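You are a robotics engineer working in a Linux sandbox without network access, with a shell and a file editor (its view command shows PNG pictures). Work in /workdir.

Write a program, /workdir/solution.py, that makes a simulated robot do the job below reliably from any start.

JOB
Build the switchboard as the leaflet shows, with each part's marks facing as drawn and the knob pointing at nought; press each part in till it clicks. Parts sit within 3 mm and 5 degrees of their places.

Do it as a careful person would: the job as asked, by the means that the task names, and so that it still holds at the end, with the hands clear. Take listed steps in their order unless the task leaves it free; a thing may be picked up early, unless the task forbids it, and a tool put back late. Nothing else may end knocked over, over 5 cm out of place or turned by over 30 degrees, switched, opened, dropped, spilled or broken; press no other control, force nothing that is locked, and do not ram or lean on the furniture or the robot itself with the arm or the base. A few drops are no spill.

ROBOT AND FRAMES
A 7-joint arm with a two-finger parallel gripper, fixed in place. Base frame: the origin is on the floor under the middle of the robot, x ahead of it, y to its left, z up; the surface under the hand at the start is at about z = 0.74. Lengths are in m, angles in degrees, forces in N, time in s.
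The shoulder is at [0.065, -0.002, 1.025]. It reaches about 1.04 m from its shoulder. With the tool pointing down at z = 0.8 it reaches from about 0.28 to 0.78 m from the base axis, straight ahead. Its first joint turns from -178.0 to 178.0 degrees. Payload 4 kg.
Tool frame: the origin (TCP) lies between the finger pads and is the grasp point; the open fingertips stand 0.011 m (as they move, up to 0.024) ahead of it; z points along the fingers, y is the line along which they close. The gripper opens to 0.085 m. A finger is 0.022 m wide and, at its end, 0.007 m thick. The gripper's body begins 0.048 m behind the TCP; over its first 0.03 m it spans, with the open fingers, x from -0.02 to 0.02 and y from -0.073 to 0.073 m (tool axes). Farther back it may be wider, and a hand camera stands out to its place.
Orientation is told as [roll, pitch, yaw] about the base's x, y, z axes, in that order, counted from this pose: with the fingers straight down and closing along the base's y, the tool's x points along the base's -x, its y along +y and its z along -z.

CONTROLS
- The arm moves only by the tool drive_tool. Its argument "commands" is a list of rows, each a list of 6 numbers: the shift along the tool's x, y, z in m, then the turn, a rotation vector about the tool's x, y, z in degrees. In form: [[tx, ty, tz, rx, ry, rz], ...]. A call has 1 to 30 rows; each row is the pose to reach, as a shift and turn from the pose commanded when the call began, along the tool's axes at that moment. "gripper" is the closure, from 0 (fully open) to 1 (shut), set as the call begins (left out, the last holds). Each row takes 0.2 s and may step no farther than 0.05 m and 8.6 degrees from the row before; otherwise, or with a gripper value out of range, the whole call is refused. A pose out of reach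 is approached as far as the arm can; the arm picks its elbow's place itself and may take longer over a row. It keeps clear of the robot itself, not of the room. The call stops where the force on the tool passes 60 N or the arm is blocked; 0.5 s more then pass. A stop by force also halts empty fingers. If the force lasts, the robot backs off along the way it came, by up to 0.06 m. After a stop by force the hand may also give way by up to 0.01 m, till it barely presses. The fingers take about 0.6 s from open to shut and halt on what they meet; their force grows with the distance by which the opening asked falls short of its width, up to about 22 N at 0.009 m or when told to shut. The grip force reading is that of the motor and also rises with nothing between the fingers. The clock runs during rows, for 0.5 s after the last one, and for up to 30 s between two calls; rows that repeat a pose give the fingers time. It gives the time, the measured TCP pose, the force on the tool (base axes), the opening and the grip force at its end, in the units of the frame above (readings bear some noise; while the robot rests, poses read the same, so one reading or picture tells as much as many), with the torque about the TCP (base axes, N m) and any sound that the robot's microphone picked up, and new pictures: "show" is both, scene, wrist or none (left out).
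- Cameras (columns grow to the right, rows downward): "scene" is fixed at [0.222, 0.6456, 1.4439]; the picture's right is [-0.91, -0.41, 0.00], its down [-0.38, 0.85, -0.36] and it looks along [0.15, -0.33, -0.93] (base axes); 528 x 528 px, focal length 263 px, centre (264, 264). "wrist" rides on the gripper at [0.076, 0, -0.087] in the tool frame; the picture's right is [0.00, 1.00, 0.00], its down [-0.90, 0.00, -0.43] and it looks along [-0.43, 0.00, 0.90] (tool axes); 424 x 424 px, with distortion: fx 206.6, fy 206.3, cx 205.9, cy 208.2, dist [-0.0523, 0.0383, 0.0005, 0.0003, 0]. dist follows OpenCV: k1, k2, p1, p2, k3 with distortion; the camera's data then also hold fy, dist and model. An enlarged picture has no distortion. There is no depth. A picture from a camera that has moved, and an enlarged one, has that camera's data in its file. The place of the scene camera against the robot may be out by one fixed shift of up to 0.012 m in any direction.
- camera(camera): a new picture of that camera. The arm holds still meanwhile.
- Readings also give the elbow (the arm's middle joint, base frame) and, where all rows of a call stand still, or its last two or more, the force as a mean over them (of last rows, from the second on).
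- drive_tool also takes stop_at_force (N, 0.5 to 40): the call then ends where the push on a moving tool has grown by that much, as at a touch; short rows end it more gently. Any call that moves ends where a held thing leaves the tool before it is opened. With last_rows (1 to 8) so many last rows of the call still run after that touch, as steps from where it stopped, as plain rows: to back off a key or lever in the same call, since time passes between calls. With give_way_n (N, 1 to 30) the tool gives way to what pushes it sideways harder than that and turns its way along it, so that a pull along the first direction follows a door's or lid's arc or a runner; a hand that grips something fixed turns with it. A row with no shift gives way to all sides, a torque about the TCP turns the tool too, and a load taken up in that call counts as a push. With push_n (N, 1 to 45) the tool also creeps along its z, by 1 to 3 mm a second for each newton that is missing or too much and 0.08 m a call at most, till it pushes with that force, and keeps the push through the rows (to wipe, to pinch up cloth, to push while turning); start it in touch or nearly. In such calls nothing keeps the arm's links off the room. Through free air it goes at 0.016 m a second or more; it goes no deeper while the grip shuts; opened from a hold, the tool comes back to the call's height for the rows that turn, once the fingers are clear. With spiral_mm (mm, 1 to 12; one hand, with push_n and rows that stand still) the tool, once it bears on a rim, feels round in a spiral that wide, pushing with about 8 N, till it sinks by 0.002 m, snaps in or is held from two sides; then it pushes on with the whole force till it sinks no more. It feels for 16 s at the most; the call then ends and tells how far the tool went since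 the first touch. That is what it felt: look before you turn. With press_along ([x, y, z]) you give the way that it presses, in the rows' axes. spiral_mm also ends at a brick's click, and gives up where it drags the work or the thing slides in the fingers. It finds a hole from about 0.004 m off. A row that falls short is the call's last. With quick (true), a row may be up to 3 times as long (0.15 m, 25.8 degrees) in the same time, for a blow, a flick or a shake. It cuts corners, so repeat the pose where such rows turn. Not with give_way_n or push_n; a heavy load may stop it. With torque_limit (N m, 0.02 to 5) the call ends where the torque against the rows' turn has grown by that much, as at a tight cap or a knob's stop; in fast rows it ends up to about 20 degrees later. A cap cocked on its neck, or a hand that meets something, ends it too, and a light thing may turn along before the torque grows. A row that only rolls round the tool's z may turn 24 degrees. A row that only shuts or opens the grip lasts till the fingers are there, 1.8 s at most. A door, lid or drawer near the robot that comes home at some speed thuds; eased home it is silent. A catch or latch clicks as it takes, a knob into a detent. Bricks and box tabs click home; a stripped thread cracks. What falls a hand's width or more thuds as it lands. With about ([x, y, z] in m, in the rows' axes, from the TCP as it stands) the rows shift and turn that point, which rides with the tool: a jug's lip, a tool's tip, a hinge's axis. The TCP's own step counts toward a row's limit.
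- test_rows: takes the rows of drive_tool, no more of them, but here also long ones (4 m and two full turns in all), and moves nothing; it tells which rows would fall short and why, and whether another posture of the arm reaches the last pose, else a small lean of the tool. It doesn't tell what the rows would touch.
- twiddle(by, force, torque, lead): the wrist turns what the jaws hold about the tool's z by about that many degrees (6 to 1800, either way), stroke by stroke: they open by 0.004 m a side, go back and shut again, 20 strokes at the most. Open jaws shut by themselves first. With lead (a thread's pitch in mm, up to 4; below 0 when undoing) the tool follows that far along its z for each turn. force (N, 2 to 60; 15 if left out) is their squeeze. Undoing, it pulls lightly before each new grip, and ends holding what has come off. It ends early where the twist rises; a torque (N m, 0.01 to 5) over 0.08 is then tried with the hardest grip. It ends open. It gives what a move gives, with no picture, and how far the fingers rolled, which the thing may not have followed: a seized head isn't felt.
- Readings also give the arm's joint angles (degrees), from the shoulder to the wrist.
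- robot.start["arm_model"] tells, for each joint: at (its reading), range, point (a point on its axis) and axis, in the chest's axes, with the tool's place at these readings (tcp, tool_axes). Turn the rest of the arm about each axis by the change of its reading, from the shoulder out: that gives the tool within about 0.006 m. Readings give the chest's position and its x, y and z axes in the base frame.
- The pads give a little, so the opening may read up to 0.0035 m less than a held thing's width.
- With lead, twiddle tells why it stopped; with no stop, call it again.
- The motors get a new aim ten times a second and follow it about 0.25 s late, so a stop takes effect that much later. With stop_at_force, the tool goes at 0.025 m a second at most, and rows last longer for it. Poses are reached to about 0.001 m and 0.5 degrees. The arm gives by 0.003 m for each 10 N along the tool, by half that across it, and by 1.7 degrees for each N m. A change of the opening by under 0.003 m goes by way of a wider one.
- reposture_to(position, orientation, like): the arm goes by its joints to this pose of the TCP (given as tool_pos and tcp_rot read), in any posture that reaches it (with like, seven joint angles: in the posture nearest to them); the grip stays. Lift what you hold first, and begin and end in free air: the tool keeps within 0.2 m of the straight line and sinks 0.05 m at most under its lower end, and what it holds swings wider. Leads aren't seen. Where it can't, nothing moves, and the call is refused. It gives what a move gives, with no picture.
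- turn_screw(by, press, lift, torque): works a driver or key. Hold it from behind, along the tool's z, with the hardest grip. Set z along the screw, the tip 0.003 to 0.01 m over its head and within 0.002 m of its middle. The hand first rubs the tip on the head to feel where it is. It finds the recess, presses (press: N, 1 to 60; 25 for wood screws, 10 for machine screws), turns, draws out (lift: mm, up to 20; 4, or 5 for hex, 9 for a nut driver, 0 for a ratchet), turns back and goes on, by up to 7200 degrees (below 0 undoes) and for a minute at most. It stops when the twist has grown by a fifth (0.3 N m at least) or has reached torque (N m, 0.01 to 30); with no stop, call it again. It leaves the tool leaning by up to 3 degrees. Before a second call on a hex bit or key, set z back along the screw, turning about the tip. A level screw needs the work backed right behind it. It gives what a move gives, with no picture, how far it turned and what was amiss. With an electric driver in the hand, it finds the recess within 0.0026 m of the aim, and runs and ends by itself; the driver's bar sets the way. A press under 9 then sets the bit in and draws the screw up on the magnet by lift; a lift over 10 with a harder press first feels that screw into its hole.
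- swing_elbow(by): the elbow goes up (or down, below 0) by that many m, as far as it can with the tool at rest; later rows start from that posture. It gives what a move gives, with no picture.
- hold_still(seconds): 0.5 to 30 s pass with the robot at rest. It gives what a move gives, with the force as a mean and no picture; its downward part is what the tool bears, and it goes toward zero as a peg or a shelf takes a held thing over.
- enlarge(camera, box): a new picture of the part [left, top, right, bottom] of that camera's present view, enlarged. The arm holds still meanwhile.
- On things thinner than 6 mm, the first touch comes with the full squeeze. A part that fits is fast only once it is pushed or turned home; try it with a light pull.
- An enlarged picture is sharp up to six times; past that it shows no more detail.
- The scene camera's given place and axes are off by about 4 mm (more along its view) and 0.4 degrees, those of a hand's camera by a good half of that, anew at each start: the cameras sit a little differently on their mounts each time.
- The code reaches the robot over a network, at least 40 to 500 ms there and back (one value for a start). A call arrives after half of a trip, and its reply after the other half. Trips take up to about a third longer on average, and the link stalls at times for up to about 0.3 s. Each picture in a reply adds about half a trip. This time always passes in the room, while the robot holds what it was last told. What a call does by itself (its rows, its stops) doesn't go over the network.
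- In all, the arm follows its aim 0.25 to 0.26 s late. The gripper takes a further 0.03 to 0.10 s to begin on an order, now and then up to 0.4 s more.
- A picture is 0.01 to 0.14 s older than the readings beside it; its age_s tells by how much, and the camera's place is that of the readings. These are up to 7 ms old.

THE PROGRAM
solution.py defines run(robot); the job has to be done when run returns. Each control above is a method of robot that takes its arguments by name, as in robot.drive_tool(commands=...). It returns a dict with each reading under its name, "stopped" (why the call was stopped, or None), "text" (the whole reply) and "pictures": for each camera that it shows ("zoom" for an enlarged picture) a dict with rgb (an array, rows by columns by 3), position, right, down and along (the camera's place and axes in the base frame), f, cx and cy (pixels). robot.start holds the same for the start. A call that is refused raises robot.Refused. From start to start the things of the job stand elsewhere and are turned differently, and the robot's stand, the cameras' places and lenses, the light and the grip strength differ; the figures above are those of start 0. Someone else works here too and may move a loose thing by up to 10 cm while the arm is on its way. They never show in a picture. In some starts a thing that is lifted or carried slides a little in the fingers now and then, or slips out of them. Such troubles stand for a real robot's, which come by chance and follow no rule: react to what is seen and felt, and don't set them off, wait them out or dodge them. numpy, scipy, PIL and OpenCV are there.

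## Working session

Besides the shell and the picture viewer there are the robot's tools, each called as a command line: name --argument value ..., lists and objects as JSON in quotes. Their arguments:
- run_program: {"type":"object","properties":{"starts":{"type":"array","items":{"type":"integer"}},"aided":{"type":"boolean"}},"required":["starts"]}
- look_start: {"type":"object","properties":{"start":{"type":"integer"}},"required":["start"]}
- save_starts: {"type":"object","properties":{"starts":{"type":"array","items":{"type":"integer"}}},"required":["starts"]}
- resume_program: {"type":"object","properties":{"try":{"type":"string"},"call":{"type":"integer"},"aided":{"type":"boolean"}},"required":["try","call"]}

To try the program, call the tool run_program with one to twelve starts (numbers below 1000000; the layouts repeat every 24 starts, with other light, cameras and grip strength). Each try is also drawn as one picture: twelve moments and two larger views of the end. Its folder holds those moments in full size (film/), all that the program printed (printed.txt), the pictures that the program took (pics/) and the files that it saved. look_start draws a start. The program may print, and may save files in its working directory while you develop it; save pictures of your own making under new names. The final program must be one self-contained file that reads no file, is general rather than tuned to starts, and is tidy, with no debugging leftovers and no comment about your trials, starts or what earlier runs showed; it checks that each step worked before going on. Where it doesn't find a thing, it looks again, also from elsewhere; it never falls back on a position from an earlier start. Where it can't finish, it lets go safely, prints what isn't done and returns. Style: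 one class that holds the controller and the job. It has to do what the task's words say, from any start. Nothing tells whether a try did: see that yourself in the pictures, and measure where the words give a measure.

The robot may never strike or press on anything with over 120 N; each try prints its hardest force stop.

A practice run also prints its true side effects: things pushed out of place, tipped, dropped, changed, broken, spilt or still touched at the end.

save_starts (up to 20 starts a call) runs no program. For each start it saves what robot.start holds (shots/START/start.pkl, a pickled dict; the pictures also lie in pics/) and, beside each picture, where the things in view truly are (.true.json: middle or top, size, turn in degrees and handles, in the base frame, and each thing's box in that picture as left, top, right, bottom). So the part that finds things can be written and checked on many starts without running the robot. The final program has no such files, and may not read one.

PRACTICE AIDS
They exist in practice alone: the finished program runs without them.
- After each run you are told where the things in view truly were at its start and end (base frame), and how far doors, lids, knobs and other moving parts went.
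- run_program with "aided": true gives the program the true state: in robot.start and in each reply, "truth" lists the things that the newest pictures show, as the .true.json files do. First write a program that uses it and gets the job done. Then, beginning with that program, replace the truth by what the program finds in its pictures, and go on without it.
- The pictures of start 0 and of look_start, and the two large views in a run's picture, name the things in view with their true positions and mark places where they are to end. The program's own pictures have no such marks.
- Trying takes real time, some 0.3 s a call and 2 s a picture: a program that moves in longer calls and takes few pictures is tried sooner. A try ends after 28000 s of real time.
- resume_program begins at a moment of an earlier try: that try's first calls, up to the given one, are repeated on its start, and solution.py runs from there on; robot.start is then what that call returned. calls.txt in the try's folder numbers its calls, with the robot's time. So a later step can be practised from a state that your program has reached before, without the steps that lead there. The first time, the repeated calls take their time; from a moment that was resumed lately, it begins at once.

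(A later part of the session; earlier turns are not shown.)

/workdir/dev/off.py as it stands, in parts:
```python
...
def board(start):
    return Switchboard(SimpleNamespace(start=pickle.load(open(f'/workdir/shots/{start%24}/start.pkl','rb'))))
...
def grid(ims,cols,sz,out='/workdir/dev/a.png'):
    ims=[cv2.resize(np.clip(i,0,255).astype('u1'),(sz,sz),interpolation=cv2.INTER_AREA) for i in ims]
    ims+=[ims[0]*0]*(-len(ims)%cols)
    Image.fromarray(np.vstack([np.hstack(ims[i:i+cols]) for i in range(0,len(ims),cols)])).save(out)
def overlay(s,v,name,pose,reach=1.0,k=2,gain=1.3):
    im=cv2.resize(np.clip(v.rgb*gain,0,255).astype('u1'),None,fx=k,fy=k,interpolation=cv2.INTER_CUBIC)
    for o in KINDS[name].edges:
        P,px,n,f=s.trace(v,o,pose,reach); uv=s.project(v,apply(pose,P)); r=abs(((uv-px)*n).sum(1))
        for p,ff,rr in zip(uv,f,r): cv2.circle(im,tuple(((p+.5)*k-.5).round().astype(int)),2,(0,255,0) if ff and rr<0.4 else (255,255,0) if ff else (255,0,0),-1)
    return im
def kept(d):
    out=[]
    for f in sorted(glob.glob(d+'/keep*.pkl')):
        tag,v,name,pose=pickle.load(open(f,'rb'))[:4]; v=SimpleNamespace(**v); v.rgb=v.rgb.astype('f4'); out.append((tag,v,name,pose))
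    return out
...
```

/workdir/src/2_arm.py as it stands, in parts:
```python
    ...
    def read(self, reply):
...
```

View /workdir/dev/a.png

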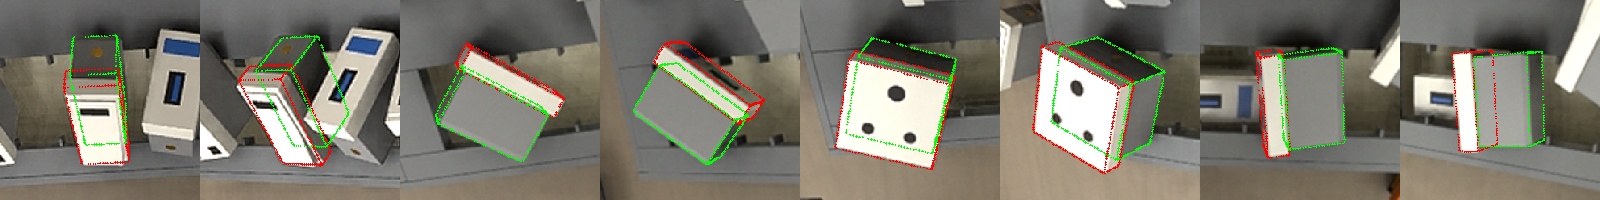

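run_program --starts '[88,89,90,91,92,93,94,95,96,97,98,99]'

```text
start 88: the program ran to its end; ended at 1069 s after 593 calls; force stops 0; side effects: none; picture: runs/029_start88/film.png
truly, at the start (base frame, m): green earth terminal middle [0.601, -0.328, 0.748], turned 114.0 degrees; blue neutral terminal middle [0.478, 0.028, 0.748], turned 165.0 degrees; grid frame middle [0.813, 0.226, 0.745], turned -93.0 degrees; socket module middle [0.542, 0.137, 0.757], turned -37.0 degrees; rocker switch middle [0.65, 0.238, 0.759], turned -93.0 degrees; rocker switch middle [0.645, 0.184, 0.759], turned -92.0 degrees; fan regulator middle [0.547, 0.426, 0.762], turned 54.0 degrees; rocker switch middle [0.617, 0.131, 0.759], turned -116.0 degrees; rocker switch middle [0.499, 0.247, 0.759], turned 39.0 degrees; fuse module middle [0.446, 0.204, 0.757], turned -179.0 degrees; red indicator middle [0.839, -0.122, 0.759], turned -143.0 degrees; bell push middle [0.387, -0.142, 0.76], turned -9.0 degrees; usb module middle [0.444, -0.173, 0.757], turned -15.0 degrees; usb module middle [0.545, -0.26, 0.757], turned 167.0 degrees; rocker switch middle [0.321, 0.051, 0.759], turned 34.0 degrees; socket module middle [0.502, -0.351, 0.757], turned -159.0 degrees
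truly, at the end (base frame, m): grid frame middle [0.645, -0.05, 0.784], turned -90.0 degrees; socket module middle [0.607, -0.118, 0.781], turned -90.0 degrees; rocker switch middle [0.682, -0.107, 0.783], turned -90.0 degrees; rocker switch middle [0.682, -0.039, 0.783], turned -90.0 degrees; fan regulator middle [0.682, -0.073, 0.786], turned -90.0 degrees; rocker switch middle [0.682, -0.129, 0.783], turned -90.0 degrees; rocker switch middle [0.682, -0.017, 0.783], turned -90.0 degrees; fuse module middle [0.608, 0.029, 0.781], turned 90.0 degrees; red indicator middle [0.608, 0.006, 0.782], turned -90.0 degrees; bell push middle [0.607, -0.016, 0.783], turned 90.0 degrees; usb module middle [0.607, -0.039, 0.781], turned -90.0 degrees; usb module middle [0.607, -0.061, 0.781], turned -90.0 degrees; rocker switch middle [0.607, -0.084, 0.783], turned -90.0 degrees; socket module middle [0.683, 0.017, 0.781], turned -90.0 degrees; regulator knob middle [0.682, -0.073, 0.807], turned -104.0 degrees; fuse carrier middle [0.608, 0.029, 0.797], turned 90.0 degrees
Not as drawn: knob

start 89: the program ran to its end; ended at 1155 s after 615 calls; force stops 0; side effects: none; picture: runs/029_start89/film.png
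truly, at the start (base frame, m): green earth terminal middle [0.371, 0.015, 0.748], turned -71.0 degrees; blue neutral terminal middle [0.789, -0.022, 0.748], turned 112.0 degrees; grid frame middle [0.755, 0.33, 0.745], turned -92.0 degrees; socket module middle [0.439, 0.31, 0.757], turned -116.0 degrees; rocker switch middle [0.599, 0.285, 0.759], turned -119.0 degrees; rocker switch middle [0.537, 0.193, 0.759], turned -169.0 degrees; fan regulator middle [0.7, 0.16, 0.762], turned 96.0 degrees; rocker switch middle [0.628, 0.124, 0.759], turned 146.0 degrees; rocker switch middle [0.388, 0.171, 0.759], turned 23.0 degrees; fuse module middle [0.425, -0.104, 0.757], turned 1.0 degrees; red indicator middle [0.453, 0.025, 0.759], turned 46.0 degrees; bell push middle [0.651, -0.276, 0.76], turned -124.0 degrees; usb module middle [0.67, -0.337, 0.757], turned 175.0 degrees; usb module middle [0.545, -0.481, 0.757], turned 69.0 degrees; rocker switch middle [0.411, 0.089, 0.759], turned -46.0 degrees; socket module middle [0.456, -0.21, 0.757], turned 57.0 degrees
truly, at the end (base frame, m): grid frame middle [0.645, -0.05, 0.784], turned -90.0 degrees; socket module middle [0.608, -0.118, 0.781], turned -90.0 degrees; rocker switch middle [0.607, -0.084, 0.783], turned -90.0 degrees; rocker switch middle [0.683, -0.106, 0.783], turned -90.0 degrees; fan regulator middle [0.682, -0.073, 0.786], turned -89.0 degrees; rocker switch middle [0.683, -0.129, 0.783], turned -90.0 degrees; rocker switch middle [0.682, -0.039, 0.783], turned -89.0 degrees; fuse module middle [0.607, 0.028, 0.781], turned 90.0 degrees; red indicator middle [0.607, 0.006, 0.782], turned 90.0 degrees; bell push middle [0.607, -0.017, 0.783], turned -90.0 degrees; usb module middle [0.607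, -0.039, 0.781], turned -90.0 degrees; usb module middle [0.607, -0.062, 0.781], turned -90.0 degrees; rocker switch middle [0.682, -0.016, 0.783], turned -90.0 degrees; socket module middle [0.682, 0.017, 0.781], turned -90.0 degrees; regulator knob middle [0.682, -0.073, 0.807], turned -89.0 degrees; fuse carrier middle [0.608, 0.028, 0.797], turned 90.0 degrees
The switchboard is built.

start 90: the program ran to its end; ended at 1008 s after 526 calls; force stops 0; side effects: none; picture: runs/029_start90/film.png
truly, at the start (base frame, m): green earth terminal middle [0.377, 0.44, 0.748], turned 144.0 degrees; blue neutral terminal middle [0.675, 0.235, 0.748], turned -97.0 degrees; grid frame middle [0.503, 0.674, 0.745], turned -66.0 degrees; socket module middle [0.268, 0.604, 0.757], turned -106.0 degrees; rocker switch middle [0.361, 0.549, 0.759], turned -71.0 degrees; rocker switch middle [0.42, 0.541, 0.759], turned 137.0 degrees; fan regulator middle [0.225, 0.49, 0.762], turned 151.0 degrees; rocker switch middle [0.437, 0.497, 0.759], turned -43.0 degrees; rocker switch middle [0.296, 0.465, 0.759], turned -144.0 degrees; fuse module middle [0.47, 0.288, 0.757], turned 64.0 degrees; red indicator middle [0.495, 0.212, 0.759], turned 93.0 degrees; bell push middle [0.722, 0.308, 0.76], turned -155.0 degrees; usb module middle [0.539, 0.153, 0.757], turned 50.0 degrees; usb module middle [0.549, 0.258, 0.757], turned -178.0 degrees; rocker switch middle [0.382, 0.278, 0.759], turned 50.0 degrees; socket module middle [0.779, 0.235, 0.757], turned -88.0 degrees
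truly, at the end (base frame, m): grid frame middle [0.597, 0.385, 0.784], turned -45.0 degrees; socket module middle [0.576, 0.46, 0.781], turned -45.0 degrees; rocker switch middle [0.68, 0.356, 0.783], turned -46.0 degrees; rocker switch middle [0.595, 0.335, 0.783], turned -45.0 degrees; fan regulator middle [0.64, 0.396, 0.786], turned -45.0 degrees; rocker switch middle [0.664, 0.372, 0.783], turned -45.0 degrees; rocker switch middle [0.616, 0.42, 0.783], turned -45.0 degrees; fuse module middle [0.515, 0.415, 0.781], turned 135.0 degrees; red indicator middle [0.531, 0.399, 0.782], turned 135.0 degrees; bell push middle [0.547, 0.383, 0.783], turned -45.0 degrees; usb module middle [0.579, 0.351, 0.781], turned -45.0 degrees; usb module middle [0.563, 0.367, 0.781], turned -45.0 degrees; rocker switch middle [0.6, 0.436, 0.783], turned -45.0 degrees; socket module middle [0.619, 0.311, 0.781], turned -45.0 degrees; regulator knob middle [0.64, 0.396, 0.807], turned -46.0 degrees; fuse carrier middle [0.516, 0.415, 0.797], turned -45.0 degrees
The switchboard is built.

start 91: the program ran to its end; ended at 1299 s after 635 calls; force stops 0; side effects: none; picture: runs/029_start91/film.png
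truly, at the start (base frame, m): green earth terminal middle [0.459, -0.103, 0.748], turned -32.0 degrees; blue neutral terminal middle [0.802, -0.208, 0.748], turned 54.0 degrees; grid frame middle [0.858, 0.264, 0.745], turned -90.0 degrees; socket module middle [0.553, 0.062, 0.757], turned -63.0 degrees; rocker switch middle [0.676, 0.212, 0.759], turned -82.0 degrees; rocker switch middle [0.663, 0.154, 0.759], turned -73.0 degrees; fan regulator middle [0.476, 0.083, 0.762], turned -42.0 degrees; rocker switch middle [0.748, 0.077, 0.759], turned -107.0 degrees; rocker switch middle [0.6, 0.203, 0.759], turned -85.0 degrees; fuse module middle [0.846, -0.023, 0.757], turned -45.0 degrees; red indicator middle [0.486, -0.183, 0.759], turned 165.0 degrees; bell push middle [0.715, -0.265, 0.76], turned -125.0 degrees; usb module middle [0.518, -0.259, 0.757], turned -52.0 degrees; usb module middle [0.555, -0.386, 0.757], turned -171.0 degrees; rocker switch middle [0.343, 0.104, 0.759], turned 93.0 degrees; socket module middle [0.356, -0.278, 0.757], turned -148.0 degrees
truly, at the end (base frame, m): grid frame middle [0.645, -0.1, 0.784], turned -90.0 degrees; socket module middle [0.607, -0.168, 0.781], turned -90.0 degrees; rocker switch middle [0.682, -0.179, 0.783], turned -90.0 degrees; rocker switch middle [0.682, -0.157, 0.783], turned -90.0 degrees; fan regulator middle [0.682, -0.123, 0.786], turned -90.0 degrees; rocker switch middle [0.607, -0.134, 0.783], turned -90.0 degrees; rocker switch middle [0.682, -0.089, 0.783], turned -90.0 degrees; fuse module middle [0.608, -0.021, 0.781], turned -90.0 degrees; red indicator middle [0.608, -0.044, 0.782], turned -90.0 degrees; bell push middle [0.608, -0.066, 0.783], turned -90.0 degrees; usb module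 middle [0.607, -0.111, 0.781], turned -90.0 degrees; usb module middle [0.607, -0.089, 0.781], turned -90.0 degrees; rocker switch middle [0.683, -0.067, 0.783], turned -90.0 degrees; socket module middle [0.683, -0.033, 0.781], turned -90.0 degrees; regulator knob middle [0.682, -0.123, 0.807], turned -88.0 degrees; fuse carrier middle [0.608, -0.021, 0.797], turned 90.0 degrees
The switchboard is built.

start 92: the program ran to its end; ended at 866 s after 514 calls; force stops 0; side effects: none; picture: runs/029_start92/film.png
truly, at the start (base frame, m): green earth terminal middle [0.409, 0.25, 0.748], turned -152.0 degrees; blue neutral terminal middle [0.71, 0.244, 0.748], turned 45.0 degrees; grid frame middle [0.522, 0.685, 0.745], turned 133.0 degrees; socket module middle [0.217, 0.67, 0.757], turned -9.0 degrees; rocker switch middle [0.396, 0.623, 0.759], turned -57.0 degrees; rocker switch middle [0.454, 0.542, 0.759], turned -47.0 degrees; fan regulator middle [0.287, 0.499, 0.762], turned -146.0 degrees; rocker switch middle [0.405, 0.501, 0.759], turned -120.0 degrees; rocker switch middle [0.315, 0.566, 0.759], turned 52.0 degrees; fuse module middle [0.345, 0.291, 0.757], turned -76.0 degrees; red indicator middle [0.43, 0.376, 0.759], turned 27.0 degrees; bell push middle [0.709, 0.107, 0.76], turned 133.0 degrees; usb module middle [0.767, 0.517, 0.757], turned -55.0 degrees; usb module middle [0.499, 0.311, 0.757], turned 70.0 degrees; rocker switch middle [0.312, 0.419, 0.759], turned 12.0 degrees; socket module middle [0.496, 0.206, 0.757], turned 76.0 degrees
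truly, at the end (base frame, m): grid frame middle [0.598, 0.385, 0.784], turned -45.0 degrees; socket module middle [0.619, 0.311, 0.781], turned -45.0 degrees; rocker switch middle [0.595, 0.335, 0.783], turned -45.0 degrees; rocker switch middle [0.68, 0.356, 0.783], turned -45.0 degrees; fan regulator middle [0.64, 0.396, 0.786], turned -45.0 degrees; rocker switch middle [0.616, 0.42, 0.783], turned -45.0 degrees; rocker switch middle [0.664, 0.372, 0.783], turned -45.0 degrees; fuse module middle [0.515, 0.415, 0.781], turned -45.0 degrees; red indicator middle [0.531, 0.399, 0.782], turned -45.0 degrees; bell push middle [0.547, 0.383, 0.783], turned 135.0 degrees; usb module middle [0.563, 0.367, 0.781], turned -45.0 degrees; usb module middle [0.579, 0.351, 0.781], turned -45.0 degrees; rocker switch middle [0.6, 0.436, 0.783], turned -45.0 degrees; socket module middle [0.576, 0.46, 0.781], turned -45.0 degrees; regulator knob middle [0.64, 0.396, 0.807], turned -44.0 degrees; fuse carrier middle [0.515, 0.415, 0.798], turned 135.0 degrees
The switchboard is built.

start 93: the program ran to its end; ended at 1111 s after 534 calls; force stops 0; side effects: none; picture: runs/029_start93/film.png
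truly, at the start (base frame, m): green earth terminal middle [0.651, -0.302, 0.748], turned -64.0 degrees; blue neutral terminal middle [0.509, 0.142, 0.748], turned 94.0 degrees; grid frame middle [0.803, 0.25, 0.745], turned -77.0 degrees; socket module middle [0.617, 0.397, 0.757], turned -118.0 degrees; rocker switch middle [0.653, 0.275, 0.759], turned -69.0 degrees; rocker switch middle [0.565, 0.179, 0.759], turned -92.0 degrees; fan regulator middle [0.489, 0.065, 0.762], turned -97.0 degrees; rocker switch middle [0.595, 0.121, 0.759], turned -156.0 degrees; rocker switch middle [0.452, 0.243, 0.759], turned 138.0 degrees; fuse module middle [0.82, 0.021, 0.757], turned 100.0 degrees; red indicator middle [0.515, -0.188, 0.759], turned 75.0 degrees; bell push middle [0.588, -0.397, 0.76], turned 61.0 degrees; usb module middle [0.467, -0.053, 0.757], turned 99.0 degrees; usb module middle [0.617, -0.245, 0.757], turned 79.0 degrees; rocker switch middle [0.411, 0.111, 0.759], turned -35.0 degrees; socket module middle [0.541, -0.263, 0.757], turned -130.0 degrees
truly, at the end (base frame, m): grid frame middle [0.645, -0.05, 0.784], turned -90.0 degrees; socket module middle [0.607, -0.118, 0.781], turned -90.0 degrees; rocker switch middle [0.607, -0.084, 0.783], turned -90.0 degrees; rocker switch middle [0.682, -0.107, 0.783], turned -90.0 degrees; fan regulator middle [0.682, -0.073, 0.786], turned -90.0 degrees; rocker switch middle [0.682, -0.129, 0.783], turned -90.0 degrees; rocker switch middle [0.682, -0.039, 0.783], turned -90.0 degrees; fuse module middle [0.608, 0.029, 0.781], turned 90.0 degrees; red indicator middle [0.608, 0.006, 0.782], turned 90.0 degrees; bell push middle [0.607, -0.016, 0.783], turned 90.0 degrees; usb module middle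 [0.607, -0.061, 0.781], turned -90.0 degrees; usb module middle [0.607, -0.039, 0.781], turned -90.0 degrees; rocker switch middle [0.682, -0.017, 0.783], turned -90.0 degrees; socket module middle [0.683, 0.017, 0.781], turned -90.0 degrees; regulator knob middle [0.682, -0.073, 0.807], turned -89.0 degrees; fuse carrier middle [0.608, 0.028, 0.797], turned 90.0 degrees
The switchboard is built.

start 94: the program ran to its end; ended at 1254 s after 678 calls; force stops 0; side effects: none; picture: runs/029_start94/film.png
truly, at the start (base frame, m): green earth terminal middle [0.336, 0.508, 0.748], turned 70.0 degrees; blue neutral terminal middle [0.461, 0.346, 0.748], turned -17.0 degrees; grid frame middle [0.407, 0.741, 0.745], turned -41.0 degrees; socket module middle [0.104, 0.579, 0.757], turned -6.0 degrees; rocker switch middle [0.278, 0.688, 0.759], turned -62.0 degrees; rocker switch middle [0.313, 0.64, 0.759], turned -37.0 degrees; fan regulator middle [0.183, 0.72, 0.762], turned 119.0 degrees; rocker switch middle [0.359, 0.599, 0.759], turned 128.0 degrees; rocker switch middle [0.182, 0.415, 0.759], turned -102.0 degrees; fuse module middle [0.168, 0.549, 0.757], turned -21.0 degrees; red indicator middle [0.651, 0.569, 0.759], turned -166.0 degrees; bell push middle [0.351, 0.373, 0.76], turned 98.0 degrees; usb module middle [0.523, 0.14, 0.757], turned -106.0 degrees; usb module middle [0.645, 0.313, 0.757], turned 95.0 degrees; rocker switch middle [0.245, 0.483, 0.759], turned -36.0 degrees; socket module middle [0.788, 0.106, 0.757], turned 35.0 degrees
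truly, at the end (base frame, m): grid frame middle [0.527, 0.456, 0.784], turned -45.0 degrees; socket module middle [0.505, 0.53, 0.781], turned -45.0 degrees; rocker switch middle [0.524, 0.406, 0.783], turned -45.0 degrees; rocker switch middle [0.609, 0.427, 0.783], turned -45.0 degrees; fan regulator middle [0.569, 0.467, 0.786], turned -45.0 degrees; rocker switch middle [0.593, 0.443, 0.783], turned -45.0 degrees; rocker switch middle [0.529, 0.507, 0.783], turned -45.0 degrees; fuse module middle [0.444, 0.485, 0.781], turned -45.0 degrees; red indicator middle [0.46, 0.469, 0.782], turned 135.0 degrees; bell push middle [0.476, 0.454, 0.783], turned 135.0 degrees; usb module middle [0.508, 0.422, 0.781], turned -45.0 degrees; usb module middle [0.492, 0.438, 0.781], turned -45.0 degrees; rocker switch middle [0.545, 0.491, 0.783], turned -45.0 degrees; socket module middle [0.548, 0.382, 0.781], turned -45.0 degrees; regulator knob middle [0.569, 0.467, 0.807], turned -44.0 degrees; fuse carrier middle [0.445, 0.486, 0.797], turned 136.0 degrees
The switchboard is built.

start 95: the program ran to its end; ended at 1440 s after 725 calls; force stops 0; side effects: none; picture: runs/029_start95/film.png
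truly, at the start (base frame, m): green earth terminal middle [0.548, 0.096, 0.748], turned -9.0 degrees; blue neutral terminal middle [0.806, -0.1, 0.748], turned -20.0 degrees; grid frame middle [0.874, 0.242, 0.745], turned -106.0 degrees; socket module middle [0.714, 0.12, 0.757], turned 102.0 degrees; rocker switch middle [0.728, 0.191, 0.759], turned -89.0 degrees; rocker switch middle [0.622, 0.158, 0.759], turned 155.0 degrees; fan regulator middle [0.482, 0.062, 0.762], turned 102.0 degrees; rocker switch middle [0.746, 0.042, 0.759], turned 52.0 degrees; rocker switch middle [0.519, 0.23, 0.759], turned -68.0 degrees; fuse module middle [0.522, -0.064, 0.757], turned 171.0 degrees; red indicator middle [0.42, -0.152, 0.759], turned 134.0 degrees; bell push middle [0.774, -0.154, 0.76], turned -78.0 degrees; usb module middle [0.628, -0.41, 0.757], turned -10.0 degrees; usb module middle [0.451, -0.476, 0.757], turned 158.0 degrees; rocker switch middle [0.641, 0.092, 0.759], turned -79.0 degrees; socket module middle [0.527, -0.281, 0.757], turned -111.0 degrees
truly, at the end (base frame, m): grid frame middle [0.645, -0.1, 0.784], turned -90.0 degrees; socket module middle [0.607, -0.167, 0.781], turned -90.0 degrees; rocker switch middle [0.607, -0.134, 0.783], turned -90.0 degrees; rocker switch middle [0.683, -0.089, 0.783], turned -90.0 degrees; fan regulator middle [0.682, -0.123, 0.786], turned -90.0 degrees; rocker switch middle [0.682, -0.179, 0.783], turned -90.0 degrees; rocker switch middle [0.683, -0.066, 0.783], turned -90.0 degrees; fuse module middle [0.608, -0.021, 0.781], turned 90.0 degrees; red indicator middle [0.608, -0.044, 0.782], turned 90.0 degrees; bell push middle [0.608, -0.066, 0.783], turned -90.0 degrees; usb module middle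 [0.608, -0.089, 0.781], turned -90.0 degrees; usb module middle [0.607, -0.112, 0.781], turned -90.0 degrees; rocker switch middle [0.682, -0.156, 0.783], turned -90.0 degrees; socket module middle [0.683, -0.033, 0.781], turned -90.0 degrees; regulator knob middle [0.682, -0.123, 0.807], turned -90.0 degrees; fuse carrier middle [0.608, -0.021, 0.798], turned -90.0 degrees
The switchboard is built.

start 96: the program ran to its end; ended at 1035 s after 578 calls; force stops 0; side effects: none; picture: runs/029_start96/film.png
truly, at the start (base frame, m): green earth terminal middle [0.252, 0.391, 0.748], turned 124.0 degrees; blue neutral terminal middle [0.428, 0.273, 0.748], turned 122.0 degrees; grid frame middle [0.439, 0.744, 0.745], turned -47.0 degrees; socket module middle [0.197, 0.538, 0.757], turned -169.0 degrees; rocker switch middle [0.342, 0.659, 0.759], turned -26.0 degrees; rocker switch middle [0.327, 0.544, 0.759], turned -78.0 degrees; fan regulator middle [0.391, 0.395, 0.762], turned -156.0 degrees; rocker switch middle [0.373, 0.497, 0.759], turned 103.0 degrees; rocker switch middle [0.244, 0.606, 0.759], turned 77.0 degrees; fuse module middle [0.509, 0.266, 0.757], turned 25.0 degrees; red indicator middle [0.59, 0.204, 0.759], turned 175.0 degrees; bell push middle [0.685, 0.487, 0.76], turned -49.0 degrees; usb module middle [0.655, 0.057, 0.757], turned 144.0 degrees; usb module middle [0.742, 0.472, 0.757], turned -13.0 degrees; rocker switch middle [0.265, 0.474, 0.759], turned 102.0 degrees; socket module middle [0.792, 0.135, 0.757], turned -103.0 degrees
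truly, at the end (base frame, m): grid frame middle [0.562, 0.421, 0.784], turned -45.0 degrees; socket module middle [0.541, 0.495, 0.781], turned -45.0 degrees; rocker switch middle [0.559, 0.37, 0.783], turned -45.0 degrees; rocker switch middle [0.628, 0.408, 0.783], turned -45.0 degrees; fan regulator middle [0.604, 0.432, 0.786], turned -45.0 degrees; rocker switch middle [0.581, 0.455, 0.783], turned -45.0 degrees; rocker switch middle [0.644, 0.392, 0.783], turned -45.0 degrees; fuse module middle [0.48, 0.45, 0.781], turned -45.0 degrees; red indicator middle [0.496, 0.434, 0.782], turned 135.0 degrees; bell push middle [0.512, 0.418, 0.783], turned -45.0 degrees; usb module middle [0.544, 0.386, 0.781], turned -45.0 degrees; usb module middle [0.528, 0.402, 0.781], turned -45.0 degrees; rocker switch middle [0.565, 0.471, 0.783], turned -45.0 degrees; socket module middle [0.583, 0.347, 0.781], turned -45.0 degrees; regulator knob middle [0.604, 0.432, 0.807], turned -45.0 degrees; fuse carrier middle [0.48, 0.45, 0.797], turned 135.0 degrees
The switchboard is built.

start 97: the program ran to its end; ended at 834 s after 507 calls; force stops 0; side effects: none; picture: runs/029_start97/film.png
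truly, at the start (base frame, m): green earth terminal middle [0.534, -0.344, 0.748], turned 173.0 degrees; blue neutral terminal middle [0.666, -0.242, 0.748], turned -117.0 degrees; grid frame middle [0.77, 0.205, 0.745], turned -96.0 degrees; socket module middle [0.434, 0.321, 0.757], turned 17.0 degrees; rocker switch middle [0.641, 0.261, 0.759], turned -43.0 degrees; rocker switch middle [0.571, 0.166, 0.759], turned -60.0 degrees; fan regulator middle [0.545, 0.33, 0.762], turned -94.0 degrees; rocker switch middle [0.643, 0.115, 0.759], turned 136.0 degrees; rocker switch middle [0.398, 0.156, 0.759], turned 107.0 degrees; fuse module middle [0.632, 0.363, 0.757], turned 14.0 degrees; red indicator middle [0.473, 0.053, 0.759], turned 161.0 degrees; bell push middle [0.615, -0.232, 0.76], turned -165.0 degrees; usb module middle [0.628, -0.313, 0.757], turned 176.0 degrees; usb module middle [0.464, -0.257, 0.757], turned 35.0 degrees; rocker switch middle [0.503, 0.178, 0.759], turned 31.0 degrees; socket module middle [0.854, -0.069, 0.757], turned 4.0 degrees
truly, at the end (base frame, m): grid frame middle [0.645, -0.05, 0.784], turned -90.0 degrees; socket module middle [0.682, 0.017, 0.781], turned -90.0 degrees; rocker switch middle [0.608, -0.084, 0.783], turned -90.0 degrees; rocker switch middle [0.683, -0.106, 0.783], turned -90.0 degrees; fan regulator middle [0.683, -0.073, 0.786], turned -90.0 degrees; rocker switch middle [0.683, -0.129, 0.783], turned -90.0 degrees; rocker switch middle [0.682, -0.016, 0.783], turned -90.0 degrees; fuse module middle [0.607, 0.028, 0.781], turned -90.0 degrees; red indicator middle [0.607, 0.006, 0.782], turned 90.0 degrees; bell push middle [0.607, -0.017, 0.783], turned -89.0 degrees; usb module middle [0.607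, -0.039, 0.781], turned -90.0 degrees; usb module middle [0.608, -0.062, 0.781], turned -90.0 degrees; rocker switch middle [0.682, -0.039, 0.783], turned -90.0 degrees; socket module middle [0.608, -0.118, 0.781], turned -90.0 degrees; regulator knob middle [0.683, -0.073, 0.807], turned -89.0 degrees; fuse carrier middle [0.607, 0.028, 0.797], turned 90.0 degrees
The switchboard is built.

start 98: the program ran to its end; ended at 1099 s after 593 calls; force stops 0; side effects: none; picture: runs/029_start98/film.png
truly, at the start (base frame, m): green earth terminal middle [0.875, -0.124, 0.748], turned 56.0 degrees; blue neutral terminal middle [0.505, -0.329, 0.748], turned 111.0 degrees; grid frame middle [0.792, 0.239, 0.745], turned -1.0 degrees; socket module middle [0.667, 0.406, 0.757], turned 54.0 degrees; rocker switch middle [0.582, 0.27, 0.759], turned -43.0 degrees; rocker switch middle [0.621, 0.196, 0.759], turned -93.0 degrees; fan regulator middle [0.491, 0.374, 0.762], turned 135.0 degrees; rocker switch middle [0.713, 0.127, 0.759], turned -89.0 degrees; rocker switch middle [0.347, 0.171, 0.759], turned 126.0 degrees; fuse module middle [0.465, 0.0, 0.757], turned 106.0 degrees; red indicator middle [0.46, -0.453, 0.759], turned 163.0 degrees; bell push middle [0.461, -0.047, 0.76], turned -100.0 degrees; usb module middle [0.776, 0.017, 0.757], turned -169.0 degrees; usb module middle [0.443, -0.133, 0.757], turned 133.0 degrees; rocker switch middle [0.556, 0.11, 0.759], turned -132.0 degrees; socket module middle [0.587, -0.317, 0.757], turned 174.0 degrees
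truly, at the end (base frame, m): grid frame middle [0.645, -0.05, 0.784], turned -90.0 degrees; socket module middle [0.607, -0.117, 0.781], turned -90.0 degrees; rocker switch middle [0.607, -0.084, 0.783], turned -90.0 degrees; rocker switch middle [0.682, -0.106, 0.783], turned -90.0 degrees; fan regulator middle [0.682, -0.073, 0.786], turned -90.0 degrees; rocker switch middle [0.682, -0.129, 0.783], turned -90.0 degrees; rocker switch middle [0.683, -0.016, 0.783], turned -90.0 degrees; fuse module middle [0.608, 0.029, 0.781], turned 90.0 degrees; red indicator middle [0.608, 0.006, 0.782], turned -90.0 degrees; bell push middle [0.608, -0.016, 0.783], turned -90.0 degrees; usb module middle [0.608, -0.039, 0.781], turned -90.0 degrees; usb module middle [0.607, -0.061, 0.781], turned -90.0 degrees; rocker switch middle [0.683, -0.039, 0.783], turned -90.0 degrees; socket module middle [0.683, 0.017, 0.781], turned -90.0 degrees; regulator knob middle [0.682, -0.073, 0.807], turned -89.0 degrees; fuse carrier middle [0.608, 0.029, 0.797], turned 90.0 degrees
The switchboard is built.

start 99: the program ran to its end; ended at 941 s after 561 calls; force stops 0; side effects: none; picture: runs/029_start99/film.png
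truly, at the start (base frame, m): green earth terminal middle [0.767, -0.197, 0.748], turned -134.0 degrees; blue neutral terminal middle [0.72, -0.314, 0.748], turned 76.0 degrees; grid frame middle [0.786, 0.179, 0.745], turned 97.0 degrees; socket module middle [0.854, -0.07, 0.757], turned 160.0 degrees; rocker switch middle [0.511, 0.018, 0.759], turned -106.0 degrees; rocker switch middle [0.596, 0.112, 0.759], turned -104.0 degrees; fan regulator middle [0.492, -0.044, 0.762], turned 21.0 degrees; rocker switch middle [0.625, 0.052, 0.759], turned -75.0 degrees; rocker switch middle [0.361, 0.052, 0.759], turned 43.0 degrees; fuse module middle [0.396, 0.158, 0.757], turned -152.0 degrees; red indicator middle [0.543, -0.418, 0.759], turned -13.0 degrees; bell push middle [0.38, -0.279, 0.76], turned -109.0 degrees; usb module middle [0.468, -0.442, 0.757], turned 92.0 degrees; usb module middle [0.474, -0.208, 0.757], turned -142.0 degrees; rocker switch middle [0.4, -0.054, 0.759], turned -24.0 degrees; socket module middle [0.479, -0.284, 0.757], turned -50.0 degrees
truly, at the end (base frame, m): grid frame middle [0.645, -0.15, 0.784], turned -90.0 degrees; socket module middle [0.607, -0.218, 0.781], turned -90.0 degrees; rocker switch middle [0.682, -0.206, 0.783], turned -90.0 degrees; rocker switch middle [0.682, -0.229, 0.783], turned -90.0 degrees; fan regulator middle [0.682, -0.173, 0.786], turned -90.0 degrees; rocker switch middle [0.607, -0.184, 0.783], turned -90.0 degrees; rocker switch middle [0.682, -0.116, 0.783], turned -90.0 degrees; fuse module middle [0.607, -0.072, 0.781], turned 90.0 degrees; red indicator middle [0.607, -0.094, 0.782], turned 90.0 degrees; bell push middle [0.607, -0.117, 0.783], turned -89.0 degrees; usb module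 middle [0.607, -0.139, 0.781], turned -90.0 degrees; usb module middle [0.607, -0.162, 0.781], turned -90.0 degrees; rocker switch middle [0.682, -0.139, 0.783], turned -90.0 degrees; socket module middle [0.682, -0.083, 0.781], turned -90.0 degrees; regulator knob middle [0.682, -0.173, 0.807], turned -91.0 degrees; fuse carrier middle [0.608, -0.072, 0.798], turned 90.0 degrees
The switchboard is built.
```

```bash
cd /workdir; python3 dev/ls.py runs/029* | grep -v "^ stage\|^box" | cut -c1-170; grep -n -A30 "^fuse carrier" runs/029_start88/log.txt | cut -c1-150
```

```text
== runs/029_start88
  weak [('blue t', 0.61), ('socket', 0.6), ('fuse c', 0.64)] 19
   green terminal 1 | MISS stopped in row 5: the held thing left the tool; the commanded pose is now the measured one 0.001 0.000 -0.001 -0.100 -0.000 -
   green terminal 1 | LOST 192 [278.6 -42.2 115.3 175.9 37.7 -0.1] ['snap']
   green terminal 1 | EXAMINE green terminal 1.69 [297.7 -83.9 7.0 -86.8 -30.6 33.0] case006
   green terminal 1 | RESCUE green terminal [-32.34 0.62 0.81 72.95 -14.16 6.19] [-52.71 0.59 0.76 52.51 43.64 -33.47] 0.048 0.06 [ 0. -0.3 0.9]
   frame 348 1 | hand [0.0 -0.5 -4.7 0.0 -0.0 -0.0] 0.78
   frame 348 1 | touch [0.3 0.1 5.1 -0.0 -0.1 -0.0] ['snap']
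   frame 348 1 | touch [0.3 0.1 5.1 -0.0 -0.1 -0.0] ['snap']
   regulator 383 1 | hand [0.0 0.1 -3.2 0.0 -0.0 -0.2] 1
   rocker 488 1 | hand [0.0 0.1 -4.4 0.0 0.0 -0.1] 0.719
   rocker 525 0.985 | pre [0.0 0.0 0.0 0.0 0.0 -0.0] 0
   rocker 640 0.61 | hand [0.0 -0.0 -4.1 -0.0 0.0 -0.0] 0.891
   fuse carrier 933 | touch [-0.2 0.3 -5.0 -0.2 0.2 -0.0] ['snap']
   knob 968 0.684 | hand [0.0 0.2 -0.3 -0.0 0.0 -13.8] 0.946
   cover 1.04e+03 0 | hand [-0.0 -0.5 -2.1 0.2 0.1 -0.1] 0.82
   cover 1.04e+03 0 | touch [-0.4 0.1 3.1 0.1 0.1 -0.0] ['snap']
   cover 1.04e+03 0 | touch [-0.4 0.1 3.1 0.1 0.1 -0.0] ['snap']
   cover 1.04e+03 0 | DONE
  picks 21 spirals 1
== runs/029_start89
  weak [] 19
   rocker 413 0.967 | hand [0.0 0.1 -2.2 -0.0 0.0 -0.2] 0.75
   rocker 413 0.967 | BACK
   rocker 498 1 | hand [0.0 -0.2 1.1 -0.0 0.0 -3.0] 0.703
   cover 1.12e+03 0 | DONE
  picks 20 spirals 13
== runs/029_start90
  weak [('blue t', 0.62)] 19
   fuse carrier 846 | touch [-0.3 -0.1 -4.1 0.2 0.2 0.1] ['snap']
   cover 971 0.882 | DONE
  picks 19 spirals 4
== runs/029_start91
    | REFUSED it found no way there; nothing moved
  weak [('blue t', 0.52), ('knob', 0.62), ('indica', 0.55)] 19
    stage [-16.3    | hover failed
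   rocker 577 1 | pre [0.0 -1.0 0.0 0.0 0.0 -0.5] 0.0465
   rocker 674 0.93 | EXAMINE rocker 0.724 [33.5 -37.8 23.7 -2.6 0.4 179.7] case032
   rocker 674 0.93 | RESCUE rocker [-13.55 0.56 0.86 -76.59 -1.69 -0.17] [-43.37 0.48 0.79 -46.52 0. 0. ] 0.0446 0.0566 [0. 0. 1.]
   cover 1.26e+03 0 | DONE
  picks 21 spirals 8
== runs/029_start92
  weak [('knob', 0.62)] 18
   fuse carrier 732 | touch [0.1 -0.4 -5.2 0.0 0.6 -0.3] ['snap']
   cover 834 0.545 | DONE
  picks 19 spirals 2
== runs/029_start93
  weak [('blue t', 0.6)] 19
   green terminal 1 | hover failed
   regulator 321 1 | grip [-0.3 0.3 -0.0 -0.0 0.1 0.3] -0.0446
   rocker 497 0.812 | hand [0.0 -0.4 1.2 0.0 -0.0 2.5] 0.774
   rocker 497 0.812 | touch [-1.0 -7.9 7.5 -1.2 0.0 -0.3] ['snap']
   indicator 824 1 | hand [0.0 -0.1 1.5 -0.0 -0.0 -0.3] 0.537
   fuse carrier 943 | touch [-0.2 0.0 -5.6 -0.3 0.2 -0.1] ['snap']
   cover 1.07e+03 0 | DONE
  picks 21 spirals 5
== runs/029_start94
  weak [('fuse c', 0.58)] 19
   green terminal 1 | hover failed
    stage [ 58.23   | pre [0.1 0.2 0.0 0.0 0.0 0.0] 0.533
   socket 356 0.952 | hand [0.0 -0.0 -5.6 0.0 0.0 0.4] 0.508
   socket 356 0.952 | MISS None 0.001 0.000 0.010 -0.206 0.500 0.041 joints allow a turn about the tool's z of: [120.0, -290.0] [55.8, 54.7, 30.8, 64.2,
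   socket 356 0.952 | BACK
   socket 356 0.952 | down [0.3 0.1 9.5 0.1 0.1 -0.2]
   socket 356 0.952 | down [0.4 -0.2 9.5 0.1 -0.2 -0.1]
   socket 356 0.952 | down [0.6 -0.0 9.4 0.2 -0.2 -0.1]
   rocker 529 0.846 | hand [-0.0 -0.5 -5.3 0.0 0.0 -0.4] 0.723
   bell push 726 | MISS stopped in row 8: the held thing left the tool; the commanded pose is now the measured one -0.002 -0.000 -0.000 0.000 0.300 0
   bell push 726 | LOST 748 [-32.4 -37.7 123.4 -0.5 -179.9 -0.2] ['snap']
   bell push 726 | LOST 748 [-32.4 -37.7 123.4 -0.5 -179.9 -0.2] ['snap']
   bell push 726 | EXAMINE bell push 0.801 [-45.7 -92.6 20.1 79.7 -29.8 -33.3] case036
   bell push 726 | RESCUE bell push [ 53.86 0.52 0.81 130.15 -29.47 -24.81] [54.61 0.45 0.78 80.33 44.36 -7.56] 0.022 0.034 [0. 0. 1.]
   bell push 726 | down [-0.6 0.2 12.2 -0.1 0.4 0.1]
   bell push 726 | down [-0.3 0.5 12.3 0.2 -0.1 0.1]
   bell push 726 | down [-0.1 0.3 12.1 0.2 -0.1 0.1]
   bell push 726 | EXAMINE bell push 0.71 [-117.4 -212.6 20.0 -68.5 61.8 -71.9] case039
   bell push 726 | RESCUE bell push [50.9 0.45 0.81 85.57 39.6 0.19] [ 61.74 0.47 0.78 43.2 -30.8 32.81] 0.022 0.034 [0. 0. 1.]
    stage [ 31.83   | pre [0.6 -0.1 0.0 0.0 0.0 -0.1] 0.595
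   cover 1.22e+03 0 | DONE
  picks 22 spirals 6
== runs/029_start95
  weak [('indica', 0.56)] 19
   usb 645 0.99 | EXAMINE usb 0.64 [25.6 -37.4 30.5 38.8 -1.2 -174.8] case031
   usb 645 0.99 | RESCUE usb [ -8.85 0.56 0.86 -80.27 -24.81 -3.28] [-37.1 0.49 0.79 -53.04 0. 0. ] 0.0446 0.0566 [0. 0. 1.]
   usb 645 0.99 | down [-0.0 -0.3 4.4 -0.1 0.0 0.0]
   usb 645 0.99 | down [0.1 -0.2 4.4 -0.1 0.0 0.0]
   usb 645 0.99 | down [-0.0 -0.3 4.4 -0.1 0.0 0.0]
   usb 823 0.898 | hand [-0.0 -0.0 -4.3 0.0 0.0 -0.0] 0.947
   usb 823 0.898 | EXAMINE usb 0.623 [2.5 -39.6 30.5 -4.6 -24.7 -0.2] case039
   usb 823 0.898 | RESCUE usb [ -6.4 0.56 0.86 6.09 -25.02 1.89] [-36.74 0.47 0.79 6.59 0. -0. ] 0.022 0.034 [0. 0. 1.]
   usb 823 0.898 | grip [-10.1 -0.1 5.8 0.4 0.8 0.6] -0.0196
   usb 823 0.898 | CAUGHT None ['snap', 'pop']
   usb 823 0.898 | EXAMINE usb 0.637 [2.8 -37.4 30.6 -0.6 -26.1 0.2] case042
   usb 823 0.898 | RESCUE usb [ -7.46 0.55 0.86 97.42 -11.04 -0.79] [-36.65 0.47 0.79 36.51 8.92 -12.06] 0.0446 0.0566 [0. 0. 1.]
   usb 823 0.898 | down [0.2 -0.8 4.1 -0.2 -0.1 0.1]
   usb 823 0.898 | down [-0.3 -0.8 4.1 -0.2 -0.1 0.1]
   usb 823 0.898 | down [-0.3 -0.7 4.1 -0.2 -0.1 0.1]
   usb 823 0.898 | EXAMINE usb 1.35 [179.7 -202.4 11.6 69.6 70.4 -70.0] case045
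   usb 823 0.898 | RESCUE usb [ -41.93 0.42 0.8 -139.09 30.86 -33.79] [-34.72 0.47 0.78 -85.42 -44.86 -3.59] 0.0446 0.0566 [0. 0. 1.]
   fuse carrier 1.2 | touch [-0.0 0.2 -5.0 -0.3 0.2 -0.3] ['snap']
   cover 1.4e+03 0. | DONE
  picks 21 spirals 5
== runs/029_start96
  weak [('blue t', 0.63)] 19
   fuse carrier 873 | touch [-0.5 -0.3 -2.9 -0.3 -0.0 0.1] ['snap']
   cover 1e+03 0.76 | DONE
  picks 19 spirals 3
== runs/029_start97
  weak [('blue t', 0.62), ('knob', 0.53)] 19
   green terminal 1 | hover failed
   indicator 599 0. | hand [0.0 -0.3 -1.2 -0.0 -0.0 0.3] 0.537
    stage [-12.75   | pre [0.2 -2.4 0.0 0.0 0.0 -0.5] 1
   fuse carrier 702 | touch [-0.4 0.2 -5.2 -0.4 0.1 -0.0] ['snap']
   cover 803 0.569 | DONE
  picks 20 spirals 3
== runs/029_start98
    | MISS None -0.045 0.106 0.027 0.388 -0.266 111.265 out of reach, approached as far as the arm can: row 15 (row 15: joint 6, 7 at it
  weak [('fuse m', 0.59), ('knob', 0.61)] 19
   frame 246 0.986 | grip [3.0 2.2 10.4 0.2 -0.5 0.1] -0.042
   frame 246 0.986 | MISS None -0.005 0.002 0.010 -0.272 -0.300 -0.096 joints allow a turn about the tool's z of: [160.0, -210.0] [19.3, 63.3, -4.5, 34
   frame 316 1 | pre [0.5 -0.8 0.0 0.0 0.0 -0.0] 0.508
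   usb 620 1 | MISS stopped in row 5: the held thing left the tool; the commanded pose is now the measured one -0.001 -0.001 -0.001 0.200 0.100 0
   usb 620 1 | LOST 636 [81.8 -201.7 123.4 -167.3 -65.8 0.1] ['snap']
   indicator 755 1 | hand [-0.0 0.1 -0.1 -0.0 -0.0 0.3] 0.537
    stage [ -2.98   | LOST 852 [-194.8 39.8 119.2 -119.0 -118.6 -16.6] ['snap', 'thud']
    stage [ -2.98   | LOST 852 [-194.8 39.8 119.2 -119.0 -118.6 -16.6] ['snap', 'thud']
    stage [ -2.98   | MISS stopped in row 2: the held thing left the tool; the commanded pose is now the measured one -0.008 0.000 0.026 -0.075 0.100 0.
    stage [ -2.98   | EXAMINE fuse carrier 0.914 [-200.8 199.0 10.6 74.7 1.3 3.2] case044
    stage [ -2.98   | RESCUE fuse carrier [ 11.6 0.74 0.8 171.85 -7.3 -44.08] [18.87 0.6 0.78 71.1 28.38 -9.72] 0.014 0.026 [0. 0. 1.]
   cover 1.06e+03 0 | DONE
  picks 21 spirals 3
== runs/029_start99
    | MISS None -0.038 0.115 0.052 -0.021 -0.000 109.348 out of reach, approached as far as the arm can: row 16 (row 16: joint 6, 7 at i
  weak [('green ', 0.61), ('indica', 0.55)] 19
    stage [ 22.37   | pre [0.7 0.0 0.0 0.0 0.0 -0.1] 0.598
    stage [ 22.37   | blocked [0.5 0.3 -6.6 0.0 -0.1 -0.2]
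    stage [ 21.32   | pre [0.4 -0.1 0.0 0.0 0.0 -0.1] 0.59
   cover 911 0.813 | DONE
  picks 19 spirals 1
169:fuse carrier 933 1 [12.94  0.65  0.77 77.05  0.    0.  ]
170-  pre [-0.5 -0.1 0.0 0.0 0.0 0.1] 1
171-  grip [0.6 0.2 0.2 0.1 0.1 -0.1] 0
172-  hand [0.0 0.0 -0.3 -0.0 -0.0 -0.3] 0.967
173-  touch [-0.7 -0.3 5.8 0.0 0.0 -0.0] []
174-  touch [-0.7 -0.3 5.8 0.0 0.0 -0.0] []
175-  HIGHER
176-  touch [0.2 0.2 -1.1 0.0 0.0 -0.0] []
177-  SPIRAL
178-  touch [-0.2 0.3 -5.0 -0.2 0.2 -0.0] ['snap']
179-knob 968 0.684 [-7.44  0.42  0.77 72.94  0.    0.  ]
180-  pre [-0.0 0.2 0.0 0.0 0.0 -0.2] 0.971
181-  grip [-0.6 0.4 -0.0 0.2 0.3 0.2] -0.0001
182-  hand [0.0 0.2 -0.3 -0.0 0.0 -13.8] 0.946
183-  touch [-0.1 0.1 -0.7 0.2 -0.0 -0.1] ['snap']
184-  touch [-0.1 0.1 -0.7 0.2 -0.0 -0.1] ['snap']
185- stage [-21.14   0.67   0.76  45.94   0.     0.  ] cover 0 0.032
186-  pre [-0.3 0.2 0.0 0.0 0.0 -0.1] 0.929
187-  grip [-0.4 0.2 -0.1 -0.2 -0.1 0.1] -0.0004
188-  down [-0.4 -0.4 0.1 0.0 0.1 -0.2]
189-  round
190-cover 1.04e+03 0.74 [-35.2    0.66   0.78 -55.15   0.     0.  ]
191-  pre [-0.3 0.0 0.0 0.0 0.0 0.2] 0.928
192-  grip [0.2 -0.1 0.2 0.1 -0.0 -0.0] -0.0001
193-  hand [-0.0 -0.5 -2.1 0.2 0.1 -0.1] 0.82
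194-  touch [-0.4 0.1 3.1 0.1 0.1 -0.0] ['snap']
195-  touch [-0.4 0.1 3.1 0.1 0.1 -0.0] ['snap']
196-DONE
```

```bash
cd /workdir && grep -A16 "^rocker 674" runs/029_start91/log.txt | cut -c1-120; echo; grep -A12 "^usb 645" runs/029_start95/log.txt | cut -c1-120; echo; grep -A12 "^usb 823" runs/029_start95/log.txt | cut -c1-120; echo; grep -A10 "^rocker 497" runs/029_start93/log.txt | cut -c1-120; echo; grep -A24 "^rocker 413" runs/029_start89/log.txt | cut -c1-120; echo; grep -A24 "^socket 356" runs/029_start94/log.txt | cut -c1-120
cat > dev/vk.py <<'E'
"""show kept pictures: python3 dev/vk.py run tag:name[:index] ..."""
exec(open('dev/off.py').read())
ims=[]
for a in sys.argv[1:]:
    d,tag,name,*i=a.split(':'); d=glob.glob('runs/'+d)[0]; s=board(int(d.split('start')[-1]))
    K=[k for k in kept(d) if k[0]==tag and k[2].startswith(name)]
    for k in ([K[int(j)] for j in i] or K): ims.append(overlay(s,k[1],k[2],k[3]))
grid(ims,min(len(ims),4),400)
E
python3 dev/vk.py 029*88:pre:knob 029*88:hand:knob 029*88:DONE:cover 029*93:hand:rocker:2
```

```text
rocker 674 0.93 [ 6.32  0.69  0.78 66.33  0.    0.  ]
  pre [-0.1 0.1 0.0 0.0 0.0 0.1] 0.953
  grip [-0.2 0.2 0.3 -0.1 0.2 -0.1] 0.0001
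  hand [-0.0 0.2 0.7 0.0 0.0 -0.1] 0.71
  touch [-1.0 -0.4 9.8 -0.0 0.1 0.2] []
  touch [-1.0 -0.4 9.8 -0.0 0.1 0.2] []
  HIGHER
  touch [-0.2 -0.6 0.2 -0.1 -0.0 0.2] []
  SPIRAL
  touch [-0.1 -0.4 -0.9 0.2 -0.3 0.2] ['snap']
  round
  round
  EXAMINE rocker 0.724 [33.5 -37.8 23.7 -2.6 0.4 179.7] case032
 RESCUE rocker [-13.55   0.56   0.86 -76.59  -1.69  -0.17] [-43.37   0.48   0.79 -46.52   0.     0.  ] 0.0446 0.0566 [0.
  grip [0.3 -0.0 0.6 0.1 0.0 -0.1] 0
  down [0.2 0.0 0.5 -0.2 -0.2 -0.1]
  round

usb 645 0.99 [-50.57   0.62   0.78  28.5    0.     0.  ]
  pre [0.3 -0.1 0.0 0.0 0.0 0.1] 0.969
  grip [0.6 0.1 0.3 0.0 -0.1 0.2] 0.0002
  hand [0.0 0.1 0.7 0.0 0.0 -0.4] 0.836
  touch [-0.4 -0.7 9.9 -0.2 -0.1 0.0] []
  touch [-0.4 -0.7 9.9 -0.2 -0.1 0.0] []
  HIGHER
  touch [0.5 -0.3 -0.2 -0.2 -0.2 0.0] []
  SPIRAL
  touch [0.9 -0.0 -0.7 -0.4 -0.6 -0.1] []
  HIGHER
  touch [0.6 -0.3 -0.2 -0.2 -0.2 -0.1] ['snap']
  touch [0.6 -0.3 -0.2 -0.2 -0.2 -0.1] ['snap']

usb 823 0.898 [-35.76   0.7    0.78  26.24   0.     0.  ]
  pre [0.0 -0.0 0.0 0.0 0.0 -0.1] 0.98
  grip [0.4 0.4 0.5 0.0 0.0 0.0] 0.0001
  hand [-0.0 -0.0 -4.3 0.0 0.0 -0.0] 0.947
  touch [-0.0 -0.7 9.3 0.0 -0.1 0.0] []
  touch [-0.0 -0.7 9.3 0.0 -0.1 0.0] []
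  HIGHER
  touch [0.3 -0.3 -0.1 0.0 -0.1 0.0] []
  SPIRAL
  touch [0.5 -0.3 -1.0 -0.2 -0.4 -0.1] []
  HIGHER
  touch [0.2 -0.3 0.0 -0.1 0.0 -0.2] ['snap']
  touch [0.2 -0.3 0.0 -0.1 0.0 -0.2] ['snap']

rocker 497 0.812 [ 31.83   0.46   0.78 -74.79   0.     0.  ]
  pre [0.1 0.2 0.0 0.0 0.0 0.1] 0.953
  grip [0.6 0.1 -0.1 -0.2 0.0 -0.0] 0.0004
  hand [0.0 -0.4 1.2 0.0 -0.0 2.5] 0.774
  touch [-0.7 -0.2 9.5 -0.0 0.1 0.1] []
  touch [-0.7 -0.2 9.5 -0.0 0.1 0.1] []
  HIGHER
  touch [0.2 0.1 -0.2 -0.0 0.1 0.0] []
  SPIRAL
  touch [0.1 -0.0 -0.9 -0.1 -0.4 0.0] []
  HIGHER

rocker 413 0.967 [ 14.22   0.36   0.78 -60.98   0.     0.  ]
  pre [-0.4 -0.0 0.0 0.0 0.0 -0.2] 0.965
  grip [0.5 0.4 0.5 0.2 -0.0 -0.1] 0.0001
  hand [0.0 0.1 -2.2 -0.0 0.0 -0.2] 0.75
  touch [0.5 0.6 25.7 -0.0 0.0 0.2] []
  SPIRAL
  touch [-2.1 -0.2 18.8 0.7 -0.2 0.3] []
  touch [0.5 1.4 25.5 0.2 -0.1 0.2] []
  SPIRAL
  touch [-2.2 -0.1 18.5 0.9 0.1 0.3] []
  touch [0.4 0.6 25.7 0.2 0.1 0.3] []
  SPIRAL
  touch [-2.2 -0.0 18.2 1.3 0.0 0.3] []
  touch [0.2 1.2 25.5 0.2 -0.1 0.2] []
  SPIRAL
  touch [-2.3 -0.2 18.0 1.5 0.5 0.4] []
  BACK
  down [-0.5 0.7 0.2 -0.1 0.0 -0.1]
  round
rocker 498 1 [ 14.22   0.36   0.78 -60.41   0.     0.  ]
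  pre [-0.1 -0.2 0.0 0.0 0.0 -0.1] 0.953
  grip [0.2 0.1 0.3 -0.1 0.2 0.1] 0.0002
  hand [0.0 -0.2 1.1 -0.0 0.0 -3.0] 0.703
  touch [-0.5 -0.3 10.2 -0.0 0.0 0.1] []
  touch [-0.5 -0.3 10.2 -0.0 0.0 0.1] []

socket 356 0.952 [ 8.18  0.73  0.78 26.29  3.54 -7.17]
  pre [0.1 0.3 0.0 0.0 0.0 -0.2] 1
  grip [0.2 0.3 0.1 0.1 0.1 -0.1] 0.0002
  hand [0.0 -0.0 -5.6 0.0 0.0 0.4] 0.508
  touch [-1.0 0.2 31.5 0.1 0.0 0.1] []
  SPIRAL
  touch [2.1 0.0 28.6 0.0 -0.4 0.1] []
  MISS None 0.001 0.000 0.010 -0.206 0.500 0.041 joints allow a turn about the tool's z of: [120.0, -290.0] [55.8, 54.7,
  touch [-0.3 0.7 28.2 0.2 -0.3 -0.0] []
  SPIRAL
  touch [-4.5 -0.2 20.7 0.3 -1.0 0.0] []
  touch [-1.8 0.4 20.6 0.1 -0.1 0.1] []
  SPIRAL
  touch [-3.7 0.1 16.8 0.8 -0.2 0.3] []
  touch [-1.5 0.4 17.2 0.2 0.1 -0.0] []
  SPIRAL
  touch [-1.6 0.4 16.5 0.9 0.5 -0.0] []
  BACK
  down [0.3 0.1 9.5 0.1 0.1 -0.2]
  down [0.4 -0.2 9.5 0.1 -0.2 -0.1]
  down [0.6 -0.0 9.4 0.2 -0.2 -0.1]
  round
socket 464 1 [  9.     0.76   0.78  25.01   5.07 -10.88]
  pre [0.6 0.3 0.0 0.0 0.0 -0.1] 0.988
  grip [0.0 -0.4 0.3 0.1 0.1 -0.1] 0.0003
```

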